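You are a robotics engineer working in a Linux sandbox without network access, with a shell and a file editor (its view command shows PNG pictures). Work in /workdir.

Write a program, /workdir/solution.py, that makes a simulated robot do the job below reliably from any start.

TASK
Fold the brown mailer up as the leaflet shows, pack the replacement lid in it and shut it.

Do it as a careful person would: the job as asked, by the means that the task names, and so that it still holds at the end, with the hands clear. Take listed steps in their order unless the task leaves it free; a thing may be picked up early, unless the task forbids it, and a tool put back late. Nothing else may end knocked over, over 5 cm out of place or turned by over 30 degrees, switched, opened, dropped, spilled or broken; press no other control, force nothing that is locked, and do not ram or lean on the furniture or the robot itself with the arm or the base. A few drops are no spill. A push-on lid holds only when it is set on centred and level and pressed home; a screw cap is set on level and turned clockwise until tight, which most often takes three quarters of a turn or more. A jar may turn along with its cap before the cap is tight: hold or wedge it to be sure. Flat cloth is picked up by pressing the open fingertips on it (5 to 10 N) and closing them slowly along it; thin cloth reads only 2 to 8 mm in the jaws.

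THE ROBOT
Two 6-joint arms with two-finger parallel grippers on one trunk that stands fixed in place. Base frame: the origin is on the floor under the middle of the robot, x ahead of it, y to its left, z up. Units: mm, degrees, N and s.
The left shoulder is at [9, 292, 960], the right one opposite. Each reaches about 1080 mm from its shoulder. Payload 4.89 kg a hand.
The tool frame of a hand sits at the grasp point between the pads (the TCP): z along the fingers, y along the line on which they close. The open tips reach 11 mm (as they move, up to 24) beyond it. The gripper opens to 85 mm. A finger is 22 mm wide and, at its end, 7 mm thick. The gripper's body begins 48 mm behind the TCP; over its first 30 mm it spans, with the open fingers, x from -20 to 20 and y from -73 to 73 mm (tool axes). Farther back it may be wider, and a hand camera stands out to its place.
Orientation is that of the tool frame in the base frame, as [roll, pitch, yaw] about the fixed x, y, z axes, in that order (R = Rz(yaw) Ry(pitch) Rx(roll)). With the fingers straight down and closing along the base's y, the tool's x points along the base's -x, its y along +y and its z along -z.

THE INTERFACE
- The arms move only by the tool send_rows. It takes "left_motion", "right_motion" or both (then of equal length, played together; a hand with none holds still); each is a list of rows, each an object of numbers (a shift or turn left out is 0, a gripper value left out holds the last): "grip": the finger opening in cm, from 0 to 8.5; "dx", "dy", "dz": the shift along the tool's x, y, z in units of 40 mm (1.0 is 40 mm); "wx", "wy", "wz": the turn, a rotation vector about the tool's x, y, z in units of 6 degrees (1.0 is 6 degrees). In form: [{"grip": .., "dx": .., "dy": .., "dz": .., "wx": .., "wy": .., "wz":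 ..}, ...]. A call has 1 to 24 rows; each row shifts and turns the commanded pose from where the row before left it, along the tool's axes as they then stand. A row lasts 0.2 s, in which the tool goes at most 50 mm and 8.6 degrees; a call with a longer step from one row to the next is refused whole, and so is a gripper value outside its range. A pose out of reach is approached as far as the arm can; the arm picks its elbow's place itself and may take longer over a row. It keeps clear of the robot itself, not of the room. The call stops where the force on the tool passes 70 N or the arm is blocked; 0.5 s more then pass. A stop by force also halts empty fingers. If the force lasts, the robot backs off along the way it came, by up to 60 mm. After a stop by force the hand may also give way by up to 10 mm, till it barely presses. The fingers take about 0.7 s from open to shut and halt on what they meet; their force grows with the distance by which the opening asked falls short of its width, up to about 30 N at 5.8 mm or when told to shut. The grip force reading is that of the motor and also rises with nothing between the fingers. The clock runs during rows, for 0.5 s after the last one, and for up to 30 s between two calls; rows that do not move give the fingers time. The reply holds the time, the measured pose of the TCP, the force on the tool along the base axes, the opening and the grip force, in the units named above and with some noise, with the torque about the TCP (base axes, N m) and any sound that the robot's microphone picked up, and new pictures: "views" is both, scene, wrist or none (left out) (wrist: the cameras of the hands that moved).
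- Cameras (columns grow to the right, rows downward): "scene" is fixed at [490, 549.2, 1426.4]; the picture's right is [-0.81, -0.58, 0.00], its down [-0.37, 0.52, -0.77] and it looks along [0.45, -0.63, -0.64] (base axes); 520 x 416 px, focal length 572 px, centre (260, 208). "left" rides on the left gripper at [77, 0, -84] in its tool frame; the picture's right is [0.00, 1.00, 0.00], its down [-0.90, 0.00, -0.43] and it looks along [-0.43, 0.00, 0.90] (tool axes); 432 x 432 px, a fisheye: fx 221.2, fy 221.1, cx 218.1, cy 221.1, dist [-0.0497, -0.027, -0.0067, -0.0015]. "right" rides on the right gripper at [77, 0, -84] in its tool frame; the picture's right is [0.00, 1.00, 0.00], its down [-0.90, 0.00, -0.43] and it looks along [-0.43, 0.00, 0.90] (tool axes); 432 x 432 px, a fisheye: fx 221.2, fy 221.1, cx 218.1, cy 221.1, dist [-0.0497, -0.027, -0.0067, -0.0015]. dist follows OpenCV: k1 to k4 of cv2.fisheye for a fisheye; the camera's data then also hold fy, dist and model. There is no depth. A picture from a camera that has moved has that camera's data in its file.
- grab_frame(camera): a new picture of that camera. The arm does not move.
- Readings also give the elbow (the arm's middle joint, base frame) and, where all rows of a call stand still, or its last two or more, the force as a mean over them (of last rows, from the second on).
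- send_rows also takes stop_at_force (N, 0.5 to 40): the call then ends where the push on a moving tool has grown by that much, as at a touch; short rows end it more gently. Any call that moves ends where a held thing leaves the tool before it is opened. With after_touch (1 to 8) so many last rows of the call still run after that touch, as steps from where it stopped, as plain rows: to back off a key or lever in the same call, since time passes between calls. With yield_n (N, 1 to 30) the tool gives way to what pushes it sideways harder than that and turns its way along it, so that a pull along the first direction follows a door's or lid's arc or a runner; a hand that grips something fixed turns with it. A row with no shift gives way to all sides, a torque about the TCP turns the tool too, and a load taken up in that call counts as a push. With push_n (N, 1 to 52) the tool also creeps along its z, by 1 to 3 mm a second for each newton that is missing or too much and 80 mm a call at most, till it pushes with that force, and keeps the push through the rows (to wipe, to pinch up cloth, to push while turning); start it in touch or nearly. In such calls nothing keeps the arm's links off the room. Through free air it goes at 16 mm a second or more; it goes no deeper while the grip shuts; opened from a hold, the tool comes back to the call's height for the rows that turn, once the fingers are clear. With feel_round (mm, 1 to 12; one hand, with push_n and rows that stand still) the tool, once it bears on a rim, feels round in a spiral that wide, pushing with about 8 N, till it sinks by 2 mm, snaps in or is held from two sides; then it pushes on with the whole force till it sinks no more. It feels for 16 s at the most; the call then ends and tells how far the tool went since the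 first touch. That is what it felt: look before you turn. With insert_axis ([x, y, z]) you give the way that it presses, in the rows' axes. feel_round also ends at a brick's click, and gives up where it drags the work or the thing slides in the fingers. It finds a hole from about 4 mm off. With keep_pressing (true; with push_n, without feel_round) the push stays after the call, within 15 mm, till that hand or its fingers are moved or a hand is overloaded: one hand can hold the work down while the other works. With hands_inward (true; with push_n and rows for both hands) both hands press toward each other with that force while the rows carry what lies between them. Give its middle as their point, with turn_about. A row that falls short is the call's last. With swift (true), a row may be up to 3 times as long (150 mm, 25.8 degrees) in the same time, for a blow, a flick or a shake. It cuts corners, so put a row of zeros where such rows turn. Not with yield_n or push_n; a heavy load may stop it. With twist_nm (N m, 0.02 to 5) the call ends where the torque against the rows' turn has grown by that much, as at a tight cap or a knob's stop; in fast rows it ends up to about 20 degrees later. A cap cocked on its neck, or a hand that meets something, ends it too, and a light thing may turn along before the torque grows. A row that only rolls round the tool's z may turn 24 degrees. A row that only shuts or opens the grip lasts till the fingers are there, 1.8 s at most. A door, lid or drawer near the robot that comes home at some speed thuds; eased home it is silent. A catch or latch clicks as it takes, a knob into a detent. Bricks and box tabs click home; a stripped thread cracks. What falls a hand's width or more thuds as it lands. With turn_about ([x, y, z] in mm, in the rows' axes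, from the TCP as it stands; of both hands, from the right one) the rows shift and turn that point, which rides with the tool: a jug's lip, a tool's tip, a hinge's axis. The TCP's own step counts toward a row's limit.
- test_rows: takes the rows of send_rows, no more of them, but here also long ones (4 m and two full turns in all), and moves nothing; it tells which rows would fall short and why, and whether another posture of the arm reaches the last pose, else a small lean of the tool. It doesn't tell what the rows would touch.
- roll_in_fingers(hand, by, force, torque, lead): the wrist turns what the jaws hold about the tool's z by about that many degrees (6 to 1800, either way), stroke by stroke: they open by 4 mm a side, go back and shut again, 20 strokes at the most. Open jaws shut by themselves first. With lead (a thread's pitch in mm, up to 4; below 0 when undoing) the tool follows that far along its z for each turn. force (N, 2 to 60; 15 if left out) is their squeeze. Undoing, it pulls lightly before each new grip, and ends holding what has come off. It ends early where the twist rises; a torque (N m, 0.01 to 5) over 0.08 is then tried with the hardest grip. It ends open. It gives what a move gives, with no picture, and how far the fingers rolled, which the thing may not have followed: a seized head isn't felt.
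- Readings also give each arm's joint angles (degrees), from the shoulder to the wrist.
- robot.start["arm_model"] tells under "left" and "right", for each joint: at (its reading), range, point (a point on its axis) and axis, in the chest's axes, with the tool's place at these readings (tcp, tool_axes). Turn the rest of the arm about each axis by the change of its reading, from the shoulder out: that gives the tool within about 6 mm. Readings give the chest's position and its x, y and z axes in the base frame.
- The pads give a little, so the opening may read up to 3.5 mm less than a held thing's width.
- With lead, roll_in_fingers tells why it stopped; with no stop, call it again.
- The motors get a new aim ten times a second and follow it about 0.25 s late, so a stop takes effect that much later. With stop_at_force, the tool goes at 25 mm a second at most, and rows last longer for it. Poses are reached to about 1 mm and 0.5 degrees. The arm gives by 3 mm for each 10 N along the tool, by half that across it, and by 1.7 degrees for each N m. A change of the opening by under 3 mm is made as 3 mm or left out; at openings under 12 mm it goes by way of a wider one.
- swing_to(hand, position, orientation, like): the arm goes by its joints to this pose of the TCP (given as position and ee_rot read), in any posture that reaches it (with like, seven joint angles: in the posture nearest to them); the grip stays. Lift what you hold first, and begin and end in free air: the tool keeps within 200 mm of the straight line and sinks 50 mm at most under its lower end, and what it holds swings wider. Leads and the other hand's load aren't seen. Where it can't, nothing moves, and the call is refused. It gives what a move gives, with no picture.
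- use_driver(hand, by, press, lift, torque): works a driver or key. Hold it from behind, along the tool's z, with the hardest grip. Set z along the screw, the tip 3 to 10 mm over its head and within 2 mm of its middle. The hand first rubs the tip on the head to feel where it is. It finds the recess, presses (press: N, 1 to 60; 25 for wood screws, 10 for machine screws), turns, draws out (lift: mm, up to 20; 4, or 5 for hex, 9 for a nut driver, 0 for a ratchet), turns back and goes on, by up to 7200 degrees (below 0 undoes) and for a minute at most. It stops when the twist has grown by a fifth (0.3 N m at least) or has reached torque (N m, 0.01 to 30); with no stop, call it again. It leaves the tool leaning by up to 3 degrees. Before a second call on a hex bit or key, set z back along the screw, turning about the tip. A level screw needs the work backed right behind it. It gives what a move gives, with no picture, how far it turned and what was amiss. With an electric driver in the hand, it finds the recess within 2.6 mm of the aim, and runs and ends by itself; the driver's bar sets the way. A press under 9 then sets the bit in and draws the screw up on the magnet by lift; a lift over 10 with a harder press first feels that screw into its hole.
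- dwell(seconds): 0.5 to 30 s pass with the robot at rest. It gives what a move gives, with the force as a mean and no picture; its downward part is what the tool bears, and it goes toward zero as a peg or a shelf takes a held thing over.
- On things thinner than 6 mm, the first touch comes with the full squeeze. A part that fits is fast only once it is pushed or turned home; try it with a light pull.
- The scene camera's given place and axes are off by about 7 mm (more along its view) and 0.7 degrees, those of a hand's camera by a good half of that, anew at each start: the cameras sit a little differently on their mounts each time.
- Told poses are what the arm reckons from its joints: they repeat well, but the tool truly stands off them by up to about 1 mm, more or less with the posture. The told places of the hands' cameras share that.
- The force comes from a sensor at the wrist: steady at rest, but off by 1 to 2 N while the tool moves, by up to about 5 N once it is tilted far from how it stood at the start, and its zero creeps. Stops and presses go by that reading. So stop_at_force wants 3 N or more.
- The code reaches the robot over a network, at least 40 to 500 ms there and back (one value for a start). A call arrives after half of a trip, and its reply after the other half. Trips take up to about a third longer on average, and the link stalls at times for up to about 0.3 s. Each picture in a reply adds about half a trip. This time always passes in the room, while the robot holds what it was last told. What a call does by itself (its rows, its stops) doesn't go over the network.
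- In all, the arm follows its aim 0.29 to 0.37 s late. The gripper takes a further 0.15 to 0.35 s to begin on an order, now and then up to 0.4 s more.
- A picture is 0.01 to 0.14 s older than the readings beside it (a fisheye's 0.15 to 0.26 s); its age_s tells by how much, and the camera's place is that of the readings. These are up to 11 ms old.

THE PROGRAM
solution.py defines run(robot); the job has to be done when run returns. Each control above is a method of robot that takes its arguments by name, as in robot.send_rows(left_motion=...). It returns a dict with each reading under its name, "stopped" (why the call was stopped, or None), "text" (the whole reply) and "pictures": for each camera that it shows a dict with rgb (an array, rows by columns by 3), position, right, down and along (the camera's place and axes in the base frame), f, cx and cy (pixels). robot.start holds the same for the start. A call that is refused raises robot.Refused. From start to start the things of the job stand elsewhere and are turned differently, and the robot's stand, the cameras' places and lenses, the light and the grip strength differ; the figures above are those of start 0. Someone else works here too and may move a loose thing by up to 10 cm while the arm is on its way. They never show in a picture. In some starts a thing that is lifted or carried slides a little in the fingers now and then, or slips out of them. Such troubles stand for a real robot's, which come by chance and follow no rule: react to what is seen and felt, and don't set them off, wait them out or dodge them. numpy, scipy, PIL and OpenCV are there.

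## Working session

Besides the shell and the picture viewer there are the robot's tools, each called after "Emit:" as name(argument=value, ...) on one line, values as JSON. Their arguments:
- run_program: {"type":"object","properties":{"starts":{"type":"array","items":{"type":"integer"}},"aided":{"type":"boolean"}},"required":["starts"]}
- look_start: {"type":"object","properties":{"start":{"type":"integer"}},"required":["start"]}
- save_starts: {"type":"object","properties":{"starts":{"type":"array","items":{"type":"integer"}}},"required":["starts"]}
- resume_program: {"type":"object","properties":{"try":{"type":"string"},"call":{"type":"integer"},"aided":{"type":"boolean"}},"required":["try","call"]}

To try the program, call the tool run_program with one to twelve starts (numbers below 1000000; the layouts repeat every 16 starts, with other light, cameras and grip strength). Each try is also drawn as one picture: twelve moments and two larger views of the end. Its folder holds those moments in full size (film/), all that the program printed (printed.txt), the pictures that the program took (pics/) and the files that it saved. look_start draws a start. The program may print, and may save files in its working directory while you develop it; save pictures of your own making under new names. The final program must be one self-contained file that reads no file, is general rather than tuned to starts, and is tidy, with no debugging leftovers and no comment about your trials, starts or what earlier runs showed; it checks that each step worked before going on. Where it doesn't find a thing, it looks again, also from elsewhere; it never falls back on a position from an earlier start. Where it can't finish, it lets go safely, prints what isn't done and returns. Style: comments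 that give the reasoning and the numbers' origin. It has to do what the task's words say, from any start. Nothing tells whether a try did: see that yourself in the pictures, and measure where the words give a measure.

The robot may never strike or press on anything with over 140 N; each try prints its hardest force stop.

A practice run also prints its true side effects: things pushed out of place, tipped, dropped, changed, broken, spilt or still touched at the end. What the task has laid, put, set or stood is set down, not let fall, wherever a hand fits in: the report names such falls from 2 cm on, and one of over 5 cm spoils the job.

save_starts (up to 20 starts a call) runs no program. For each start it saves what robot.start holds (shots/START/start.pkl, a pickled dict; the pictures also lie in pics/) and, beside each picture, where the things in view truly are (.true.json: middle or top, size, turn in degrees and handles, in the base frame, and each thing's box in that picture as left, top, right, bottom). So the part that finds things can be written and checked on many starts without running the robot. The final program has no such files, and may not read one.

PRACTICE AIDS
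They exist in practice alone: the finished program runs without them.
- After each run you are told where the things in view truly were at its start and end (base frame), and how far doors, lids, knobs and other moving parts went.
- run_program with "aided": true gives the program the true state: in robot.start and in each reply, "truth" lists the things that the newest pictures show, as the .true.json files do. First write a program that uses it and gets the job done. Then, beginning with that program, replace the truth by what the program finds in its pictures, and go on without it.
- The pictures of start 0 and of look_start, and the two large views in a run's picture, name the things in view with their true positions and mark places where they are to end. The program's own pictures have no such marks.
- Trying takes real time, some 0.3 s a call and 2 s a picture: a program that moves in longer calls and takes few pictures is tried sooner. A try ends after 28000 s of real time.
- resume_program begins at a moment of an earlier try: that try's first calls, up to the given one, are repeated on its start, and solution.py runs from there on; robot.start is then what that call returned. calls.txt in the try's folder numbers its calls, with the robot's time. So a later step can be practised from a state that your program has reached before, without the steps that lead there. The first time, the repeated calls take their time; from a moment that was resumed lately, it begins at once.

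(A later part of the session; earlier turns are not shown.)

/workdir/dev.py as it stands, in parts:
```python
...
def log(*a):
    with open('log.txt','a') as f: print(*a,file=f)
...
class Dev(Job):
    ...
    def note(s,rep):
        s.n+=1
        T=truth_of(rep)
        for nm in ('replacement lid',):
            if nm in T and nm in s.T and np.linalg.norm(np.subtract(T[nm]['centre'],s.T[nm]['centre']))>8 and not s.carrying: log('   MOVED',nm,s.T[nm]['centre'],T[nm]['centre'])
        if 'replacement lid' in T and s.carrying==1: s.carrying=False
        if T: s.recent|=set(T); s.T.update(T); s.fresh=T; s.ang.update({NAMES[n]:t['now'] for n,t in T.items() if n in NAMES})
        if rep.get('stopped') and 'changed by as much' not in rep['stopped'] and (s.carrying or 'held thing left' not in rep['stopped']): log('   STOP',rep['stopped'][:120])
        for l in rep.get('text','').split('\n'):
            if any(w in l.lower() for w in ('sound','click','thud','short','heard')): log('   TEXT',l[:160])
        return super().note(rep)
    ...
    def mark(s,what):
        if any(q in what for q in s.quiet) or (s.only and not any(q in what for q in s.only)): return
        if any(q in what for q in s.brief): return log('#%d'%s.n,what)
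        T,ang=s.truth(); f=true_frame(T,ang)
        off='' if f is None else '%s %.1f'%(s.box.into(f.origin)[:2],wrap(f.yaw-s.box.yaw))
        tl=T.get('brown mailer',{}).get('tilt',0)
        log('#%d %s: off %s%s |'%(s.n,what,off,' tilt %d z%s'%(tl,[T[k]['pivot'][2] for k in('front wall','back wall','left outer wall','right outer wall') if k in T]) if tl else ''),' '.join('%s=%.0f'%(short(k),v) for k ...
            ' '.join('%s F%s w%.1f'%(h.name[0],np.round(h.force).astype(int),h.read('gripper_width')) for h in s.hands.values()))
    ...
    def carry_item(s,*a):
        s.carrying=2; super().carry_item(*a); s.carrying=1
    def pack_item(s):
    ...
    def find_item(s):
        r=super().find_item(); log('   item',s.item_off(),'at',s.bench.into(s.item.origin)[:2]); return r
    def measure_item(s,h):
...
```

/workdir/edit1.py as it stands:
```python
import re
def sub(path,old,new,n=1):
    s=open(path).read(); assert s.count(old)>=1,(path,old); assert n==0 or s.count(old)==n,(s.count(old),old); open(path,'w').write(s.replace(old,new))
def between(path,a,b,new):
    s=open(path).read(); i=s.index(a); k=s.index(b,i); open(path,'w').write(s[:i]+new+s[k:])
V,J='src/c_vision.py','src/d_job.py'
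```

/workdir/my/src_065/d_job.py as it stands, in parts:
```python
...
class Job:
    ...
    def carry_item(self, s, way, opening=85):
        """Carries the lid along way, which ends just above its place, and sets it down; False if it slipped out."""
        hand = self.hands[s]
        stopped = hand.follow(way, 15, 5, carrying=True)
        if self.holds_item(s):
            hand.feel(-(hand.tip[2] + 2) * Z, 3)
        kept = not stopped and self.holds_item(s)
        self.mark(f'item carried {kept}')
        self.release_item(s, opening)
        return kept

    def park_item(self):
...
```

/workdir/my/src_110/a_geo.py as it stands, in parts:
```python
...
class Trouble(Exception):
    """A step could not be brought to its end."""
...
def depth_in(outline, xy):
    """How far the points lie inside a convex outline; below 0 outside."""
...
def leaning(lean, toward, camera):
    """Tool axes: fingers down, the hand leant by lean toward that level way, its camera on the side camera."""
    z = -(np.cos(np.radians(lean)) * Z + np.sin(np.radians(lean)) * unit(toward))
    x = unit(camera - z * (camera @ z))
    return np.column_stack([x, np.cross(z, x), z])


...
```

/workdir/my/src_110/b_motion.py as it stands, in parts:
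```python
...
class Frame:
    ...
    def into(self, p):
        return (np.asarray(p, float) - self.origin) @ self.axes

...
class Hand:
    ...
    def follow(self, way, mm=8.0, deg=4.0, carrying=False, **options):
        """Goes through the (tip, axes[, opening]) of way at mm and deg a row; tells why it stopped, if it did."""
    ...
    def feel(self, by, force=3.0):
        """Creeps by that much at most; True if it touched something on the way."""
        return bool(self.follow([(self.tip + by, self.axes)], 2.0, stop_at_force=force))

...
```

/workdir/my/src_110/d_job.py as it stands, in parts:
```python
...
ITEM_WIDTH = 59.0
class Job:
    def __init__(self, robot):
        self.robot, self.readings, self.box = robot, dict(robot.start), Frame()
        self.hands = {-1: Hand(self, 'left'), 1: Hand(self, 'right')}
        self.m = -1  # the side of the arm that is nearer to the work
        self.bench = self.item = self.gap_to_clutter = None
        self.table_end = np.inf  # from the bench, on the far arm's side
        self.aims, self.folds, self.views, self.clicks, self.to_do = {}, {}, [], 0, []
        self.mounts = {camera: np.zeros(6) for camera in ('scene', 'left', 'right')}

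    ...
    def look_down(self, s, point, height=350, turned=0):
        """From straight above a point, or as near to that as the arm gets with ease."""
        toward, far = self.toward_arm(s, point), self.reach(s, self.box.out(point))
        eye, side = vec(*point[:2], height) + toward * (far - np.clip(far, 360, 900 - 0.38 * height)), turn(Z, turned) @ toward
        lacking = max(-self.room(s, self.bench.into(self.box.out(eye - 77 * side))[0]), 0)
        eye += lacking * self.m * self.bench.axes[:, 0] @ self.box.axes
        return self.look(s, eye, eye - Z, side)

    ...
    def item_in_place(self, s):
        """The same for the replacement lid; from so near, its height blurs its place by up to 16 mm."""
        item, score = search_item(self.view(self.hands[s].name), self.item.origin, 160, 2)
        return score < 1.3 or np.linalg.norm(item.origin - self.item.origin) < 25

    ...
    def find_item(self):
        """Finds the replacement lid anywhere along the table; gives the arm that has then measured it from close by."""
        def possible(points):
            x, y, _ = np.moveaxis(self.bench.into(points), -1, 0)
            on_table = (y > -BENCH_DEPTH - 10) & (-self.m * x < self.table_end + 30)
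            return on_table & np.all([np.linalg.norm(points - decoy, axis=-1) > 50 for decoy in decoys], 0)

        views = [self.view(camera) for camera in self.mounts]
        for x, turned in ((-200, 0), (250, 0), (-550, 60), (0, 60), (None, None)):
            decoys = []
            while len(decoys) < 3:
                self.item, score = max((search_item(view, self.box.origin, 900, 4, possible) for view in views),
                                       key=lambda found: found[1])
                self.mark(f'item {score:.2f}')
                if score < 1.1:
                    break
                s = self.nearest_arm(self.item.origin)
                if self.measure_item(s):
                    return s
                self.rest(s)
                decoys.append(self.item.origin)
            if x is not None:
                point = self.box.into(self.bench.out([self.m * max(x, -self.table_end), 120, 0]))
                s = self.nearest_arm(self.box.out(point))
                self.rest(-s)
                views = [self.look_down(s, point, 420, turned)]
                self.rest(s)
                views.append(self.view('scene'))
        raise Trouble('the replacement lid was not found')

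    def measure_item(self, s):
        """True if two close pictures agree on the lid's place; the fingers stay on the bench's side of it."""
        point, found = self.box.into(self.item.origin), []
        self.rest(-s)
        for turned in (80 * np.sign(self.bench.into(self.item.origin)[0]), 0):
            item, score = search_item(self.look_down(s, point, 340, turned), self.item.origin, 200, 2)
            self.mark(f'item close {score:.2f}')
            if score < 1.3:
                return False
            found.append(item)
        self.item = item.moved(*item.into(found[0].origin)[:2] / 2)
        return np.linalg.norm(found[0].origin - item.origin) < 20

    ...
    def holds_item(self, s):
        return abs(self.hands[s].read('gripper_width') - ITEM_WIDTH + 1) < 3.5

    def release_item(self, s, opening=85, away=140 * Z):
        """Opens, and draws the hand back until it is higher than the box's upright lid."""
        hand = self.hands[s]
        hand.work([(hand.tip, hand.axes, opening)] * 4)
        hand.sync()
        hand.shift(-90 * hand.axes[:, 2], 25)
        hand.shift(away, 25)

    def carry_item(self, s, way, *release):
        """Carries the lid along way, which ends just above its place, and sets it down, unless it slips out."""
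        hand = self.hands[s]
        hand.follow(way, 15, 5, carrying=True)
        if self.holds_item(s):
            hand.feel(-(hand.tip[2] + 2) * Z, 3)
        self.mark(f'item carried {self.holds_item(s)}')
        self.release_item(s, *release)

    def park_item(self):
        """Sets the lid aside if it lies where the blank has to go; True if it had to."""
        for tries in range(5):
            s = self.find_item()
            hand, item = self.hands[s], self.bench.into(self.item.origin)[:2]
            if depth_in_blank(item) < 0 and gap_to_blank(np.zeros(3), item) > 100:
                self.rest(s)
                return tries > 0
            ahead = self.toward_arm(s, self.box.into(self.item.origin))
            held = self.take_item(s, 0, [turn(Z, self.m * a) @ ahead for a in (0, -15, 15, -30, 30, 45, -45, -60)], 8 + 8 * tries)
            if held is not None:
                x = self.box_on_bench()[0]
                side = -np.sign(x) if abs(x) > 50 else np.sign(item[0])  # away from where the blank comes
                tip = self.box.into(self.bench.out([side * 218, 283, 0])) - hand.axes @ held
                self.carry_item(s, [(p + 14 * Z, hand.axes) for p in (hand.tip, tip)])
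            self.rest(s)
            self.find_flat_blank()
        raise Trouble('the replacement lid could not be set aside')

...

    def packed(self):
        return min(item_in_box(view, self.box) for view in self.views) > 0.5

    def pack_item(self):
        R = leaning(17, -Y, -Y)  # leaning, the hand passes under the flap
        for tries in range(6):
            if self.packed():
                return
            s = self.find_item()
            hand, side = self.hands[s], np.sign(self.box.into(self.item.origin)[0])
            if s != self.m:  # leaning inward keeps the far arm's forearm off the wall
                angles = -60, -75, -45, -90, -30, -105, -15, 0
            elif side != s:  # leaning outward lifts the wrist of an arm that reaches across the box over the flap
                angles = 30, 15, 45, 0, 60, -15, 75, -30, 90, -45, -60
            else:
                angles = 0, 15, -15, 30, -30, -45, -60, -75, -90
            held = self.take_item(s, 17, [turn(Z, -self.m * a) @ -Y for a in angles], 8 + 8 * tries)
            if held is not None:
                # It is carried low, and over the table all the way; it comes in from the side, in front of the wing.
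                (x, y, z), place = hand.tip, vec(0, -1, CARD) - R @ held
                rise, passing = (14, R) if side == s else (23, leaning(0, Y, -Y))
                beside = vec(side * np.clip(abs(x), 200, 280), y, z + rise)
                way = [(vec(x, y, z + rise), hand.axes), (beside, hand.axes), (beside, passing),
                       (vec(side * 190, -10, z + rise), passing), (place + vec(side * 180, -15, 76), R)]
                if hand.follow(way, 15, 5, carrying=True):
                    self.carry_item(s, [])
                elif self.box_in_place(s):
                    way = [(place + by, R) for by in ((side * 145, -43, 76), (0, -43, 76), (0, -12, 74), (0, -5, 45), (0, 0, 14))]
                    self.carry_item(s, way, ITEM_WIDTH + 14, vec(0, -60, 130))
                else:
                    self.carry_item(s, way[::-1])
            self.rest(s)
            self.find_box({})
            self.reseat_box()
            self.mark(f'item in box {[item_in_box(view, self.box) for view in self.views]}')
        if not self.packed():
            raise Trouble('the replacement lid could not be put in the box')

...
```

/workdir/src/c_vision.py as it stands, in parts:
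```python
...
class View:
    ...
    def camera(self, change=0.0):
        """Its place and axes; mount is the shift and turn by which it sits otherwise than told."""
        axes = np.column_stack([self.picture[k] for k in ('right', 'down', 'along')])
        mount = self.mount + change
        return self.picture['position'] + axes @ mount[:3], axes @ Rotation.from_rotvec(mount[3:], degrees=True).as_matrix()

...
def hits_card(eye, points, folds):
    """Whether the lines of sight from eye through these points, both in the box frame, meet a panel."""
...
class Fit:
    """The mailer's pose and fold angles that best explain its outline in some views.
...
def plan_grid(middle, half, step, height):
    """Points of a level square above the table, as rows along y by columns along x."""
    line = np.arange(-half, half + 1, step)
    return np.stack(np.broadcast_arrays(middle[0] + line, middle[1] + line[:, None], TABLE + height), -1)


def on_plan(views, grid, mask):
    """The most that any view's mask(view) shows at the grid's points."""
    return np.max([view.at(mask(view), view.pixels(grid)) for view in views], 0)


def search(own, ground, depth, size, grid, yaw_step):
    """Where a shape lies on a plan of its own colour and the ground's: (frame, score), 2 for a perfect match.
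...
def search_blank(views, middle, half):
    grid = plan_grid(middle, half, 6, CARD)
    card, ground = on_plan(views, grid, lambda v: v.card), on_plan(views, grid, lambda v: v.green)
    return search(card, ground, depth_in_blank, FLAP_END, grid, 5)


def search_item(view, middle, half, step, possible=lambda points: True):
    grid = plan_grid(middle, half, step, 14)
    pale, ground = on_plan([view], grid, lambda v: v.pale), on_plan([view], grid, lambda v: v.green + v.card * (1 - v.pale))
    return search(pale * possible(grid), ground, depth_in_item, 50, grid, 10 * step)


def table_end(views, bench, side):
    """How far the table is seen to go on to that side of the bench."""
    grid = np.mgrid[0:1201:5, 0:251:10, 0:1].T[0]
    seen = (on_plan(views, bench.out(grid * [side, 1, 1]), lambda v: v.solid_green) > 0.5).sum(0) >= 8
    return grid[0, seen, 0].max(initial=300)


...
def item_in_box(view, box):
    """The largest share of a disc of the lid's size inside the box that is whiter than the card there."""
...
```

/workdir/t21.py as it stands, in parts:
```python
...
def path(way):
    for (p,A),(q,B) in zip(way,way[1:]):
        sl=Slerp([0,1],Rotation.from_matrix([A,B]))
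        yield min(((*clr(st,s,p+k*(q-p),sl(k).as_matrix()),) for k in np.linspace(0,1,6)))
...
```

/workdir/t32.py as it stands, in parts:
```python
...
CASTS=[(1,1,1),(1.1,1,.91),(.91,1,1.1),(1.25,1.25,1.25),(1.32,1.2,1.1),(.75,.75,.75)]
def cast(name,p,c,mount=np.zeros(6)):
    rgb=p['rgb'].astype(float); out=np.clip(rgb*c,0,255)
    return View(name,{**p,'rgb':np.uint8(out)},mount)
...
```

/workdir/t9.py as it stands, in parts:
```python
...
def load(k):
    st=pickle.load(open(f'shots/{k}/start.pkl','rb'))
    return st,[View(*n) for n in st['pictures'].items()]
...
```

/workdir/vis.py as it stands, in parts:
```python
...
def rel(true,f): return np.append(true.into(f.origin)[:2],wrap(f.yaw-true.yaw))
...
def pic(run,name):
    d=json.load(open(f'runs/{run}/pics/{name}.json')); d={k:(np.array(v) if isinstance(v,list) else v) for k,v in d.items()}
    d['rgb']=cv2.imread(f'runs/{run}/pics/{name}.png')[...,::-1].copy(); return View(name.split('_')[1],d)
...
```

```bash
cd /workdir && grep -n "search_item" src/*.py *.py | cut -c1-170 && cat > e.py <<'E'
from edit1 import *
between(V,"def search_item(","def table_end(",'''def search_item(view, middle, half, step, box, folds, possible=lambda points: True):
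    """Overexposed card is as pale as the lid, so it is also searched for with the box's outline taken as ground."""
    grid = plan_grid(middle, half, step, 14)
    pale, ground = on_plan([view], grid, lambda v: v.pale), on_plan([view], grid, lambda v: v.green + v.card * (1 - v.pale))
    on_box = np.zeros(pale.shape)
    on_box[pale > 0] = hits_card(box.into(view.camera()[0]), box.into(grid[pale > 0]), folds)
    return max((search(pale * possible(grid), behind, depth_in_item, 50, grid, 10 * step)
                for behind in (ground, np.maximum(ground, on_box))), key=lambda found: found[1])


''')
sub(J,"search_item(self.view(self.hands[s].name), self.item.origin, 160, 2)","search_item(self.view(self.hands[s].name), self.item.origin, 160, 2, self.box, self.folds)")
sub(J,"""                self.item, score = max((search_item(view, self.box.origin, 900, 4, possible) for view in views),
                                       key=lambda found: found[1])
""","""                self.item, score = max((search_item(view, self.box.origin, 900, 4, self.box, self.folds, possible)
                                        for view in views), key=lambda found: found[1])
""")
sub(J,"""            item, score = search_item(self.look_down(s, point, 340, turned), self.item.origin, 200, 2)
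""","""            view = self.look_down(s, point, 340, turned)
            item, score = search_item(view, self.item.origin, 200, 2, self.box, self.folds)
""")
sub(J,"""            return on_table & np.all([np.linalg.norm(points - decoy, axis=-1) > 50 for decoy in decoys], 0)
""","""            walled_in = (depth_in(PANELS['base'][3], self.box.into(points)[..., :2]) > 0) & ('back' in self.aims)
            return on_table & ~walled_in & np.all([np.linalg.norm(points - decoy, axis=-1) > 50 for decoy in decoys], 0)
""")
sub(J,'''        """Carries the lid along way, which ends just above its place, and sets it down, unless it slips out."""
        hand = self.hands[s]
        hand.follow(way, 15, 5, carrying=True)
        if self.holds_item(s):
            hand.feel(-(hand.tip[2] + 2) * Z, 3)
        self.mark(f'item carried {self.holds_item(s)}')
        self.release_item(s, *release)
''','''        """Carries the lid along way, which ends just above its place, and sets it down; False if it slipped out."""
        hand = self.hands[s]
        stopped = hand.follow(way, 15, 5, carrying=True)
        if self.holds_item(s):
            hand.feel(-(hand.tip[2] + 2) * Z, 3)
        set_down = not stopped and self.holds_item(s)
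        self.mark(f'item carried {set_down}')
        self.release_item(s, *release)
        return set_down
''')
between(J,"    def packed(self):","            hand, side = self.hands[s], np.sign(",'''    def packed(self):
        """Whether the last pictures show the lid in the box; until it has been lifted, white there is only glare."""
        return self.item_lifted and min(item_in_box(view, self.box) for view in self.views) > 0.5

    def pack_item(self):
        R = leaning(17, -Y, -Y)  # leaning, the hand passes under the flap
        for tries in range(6):
            if self.packed():
                return
            s = self.find_item()
            if s is None and self.item_felt_in:  # glare may also hide it; it was felt going down, and is nowhere else
                return
            if s is None:
                raise Trouble('the replacement lid was not found')
''')
between(J,"                (x, y, z), place = hand.tip, vec(0, -1, CARD) - R @ held","                rise, passing",'''                (x, y, z), place, self.item_lifted = hand.tip, vec(0, -1, CARD) - R @ held, True
''')
sub(J,"""                    way = [(place + by, R) for by in ((side * 145, -43, 76), (0, -43, 76), (0, -12, 74), (0, -5, 45), (0, 0, 14))]
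                    self.carry_item(s, way, ITEM_WIDTH + 14, vec(0, -60, 130))
""","""                    inward = (side * 145, -43, 76), (0, -43, 76), (0, -12, 74), (0, -5, 45), (0, 0, 14)
                    self.item_felt_in = self.carry_item(s, [(place + p, R) for p in inward], ITEM_WIDTH + 14, vec(0, -60, 130))
""")
sub(J,"""                views.append(self.view('scene'))
        raise Trouble('the replacement lid was not found')
""","""                views.append(self.view('scene'))
        return None
""")
sub(J,'"""Finds the replacement lid anywhere along the table; gives the arm that has then measured it from close by."""','"""Looks for the replacement lid all along the table; gives the arm that has measured it from close by, or None."""')
sub(J,"""            s = self.find_item()
            hand, item = self.hands[s], self.bench""","""            s = self.find_item()
            if s is None:
                raise Trouble('the replacement lid was not found')
            hand, item = self.hands[s], self.bench""")
sub(J,"""        self.table_end = np.inf  # from""","""        self.item_lifted = self.item_felt_in = False  # how far the packing has come
        self.table_end = np.inf  # from""")
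sub('dev.py',"s.carrying=2; super().carry_item(*a); s.carrying=1","s.carrying=2; r=super().carry_item(*a); s.carrying=1; return r")
sub('dev.py',"""        r=super().find_item(); log(""","""        r=super().find_item(); r and log(""")
sub('dev.py',"not s.carrying: log('   MOVED'","not s.carrying and T[nm]['centre'][2]<757: log('   MOVED'")
E
python3 e.py; cat > t30.py <<'E'
from t32 import *
for run in ('094_start254','094_start255','094_start253','110_start259','110_start261','110_start260','110_start263'):
    fs=sorted(glob.glob(f'runs/{run}/pics/*t.json'),key=lambda f:int(os.path.basename(f).split('_')[0])); close=[];box=None
    for f in fs:
        d=json.load(open(f))
        if abs(d['position'][2]-1090)<3 and box is None: v=pic(run,os.path.basename(f)[:-5]); box=Fit([v],search_blank([v],v.camera()[0],400)[0]).box
        if abs(d['position'][2]-1080)<3: close.append(pic(run,os.path.basename(f)[:-5]))
    for v in close[:2]:
        ref=search_item(v,v.camera()[0],240,2,box,{})[0]; o=[]
        for c in (CASTS[0],CASTS[3],CASTS[4]):
            t=time.time(); it,sc=search_item(cast(v.name,v.picture,c),v.camera()[0],240,2,box,{}); o.append('%.2f %s'%(sc,rel(ref,it)))
        print(run,*o,'%.1fs'%(time.time()-t))
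t=time.time(); print(search_item(v,box.origin,900,4,box,{})[1],time.time()-t)
E
python3 t30.py
```

```text
src/c_vision.py:218:def search_item(view, middle, half, step, possible=lambda points: True):
src/d_job.py:169:        item, score = search_item(self.view(self.hands[s].name), self.item.origin, 160, 2)
src/d_job.py:206:                self.item, score = max((search_item(view, self.box.origin, 900, 4, possible) for view in views),
src/d_job.py:230:            item, score = search_item(self.look_down(s, point, 340, turned), self.item.origin, 200, 2)
t12.py:9:        f,s1=search_item(v,c,200,4,lambda p:np.linalg.norm(p-c,axis=-1)<65); f,s0=search_item(v,b['centre'],900,4,lambda p:on(p)&(np.linalg.norm(p-c,axis=-1)>70)
t20.py:21:            f,sc=search_item(v,item.origin,160,2)
t30.py:7:            v=pic(run,os.path.basename(f)[:-5]); it,sc=search_item(v,v.camera()[0],240,4)
t32.py:18:        sc=[search_item(cast(v.name,v.picture,c),v.camera()[0],240,3)[1] for v in close]; ms=[];inb=[];emp=[]
t8.py:5:    v=pic(run,n); a.append(v.rgb.astype(np.uint8)); b.append(masks(v)); print(n,v.picture['position'],v.picture['along'],v.pixels(vec(732,-416,755)),search_item(v
094_start254 1.85 [0. 0. 0.] 1.73 [0. 0. 0.] 1.72 [0. 0. 0.] 0.3s
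094_start254 1.88 [0. 0. 0.] 1.88 [0. 0. 0.] 1.88 [0. 0. 0.] 0.3s
094_start255 1.89 [0. 0. 0.] 1.89 [0. 0. 0.] 1.89 [0. 0. 0.] 0.3s
094_start255 1.87 [0. 0. 0.] 1.79 [0. 0. 0.] 1.86 [0. 0. 0.] 0.3s
094_start253 1.90 [0. 0. 0.] 1.90 [0. 0. 0.] 1.89 [0. 0. 0.] 0.3s
094_start253 1.85 [0. 0. 0.] 1.85 [0. 0. 0.] 1.85 [0. 0. 0.] 0.3s
110_start259 1.96 [0. 0. 0.] 1.96 [0. 0. 0.] 1.96 [0. 0. 0.] 0.2s
110_start259 1.95 [0. 0. 0.] 1.95 [0. 0. 0.] 1.95 [0. 0. 0.] 0.3s
110_start261 1.90 [0. 0. 0.] 1.90 [0. 0. 0.] 1.90 [0. 0. 0.] 0.3s
110_start261 1.90 [0. 0. 0.] 1.90 [0. 0. 0.] 1.90 [0. 0. 0.] 0.2s
110_start260 1.91 [0. 0. 0.] 1.90 [0. 0. 0.] 1.82 [0. 0. 0.] 0.2s
110_start260 1.78 [0. 0. 0.] 1.77 [0. 0. 0.] 1.48 [-1.2  2.6  0. ] 0.2s
110_start263 1.95 [0. 0. 0.] 1.95 [0. 2. 0.] 1.86 [0. 0. 0.] 0.2s
110_start263 0.81 [0. 0. 0.] 1.11 [-108.2  168.7  -60. ] 1.01 [-119.3  177.4  -60. ] 0.2s
0.7719525 0.46176886558532715
```

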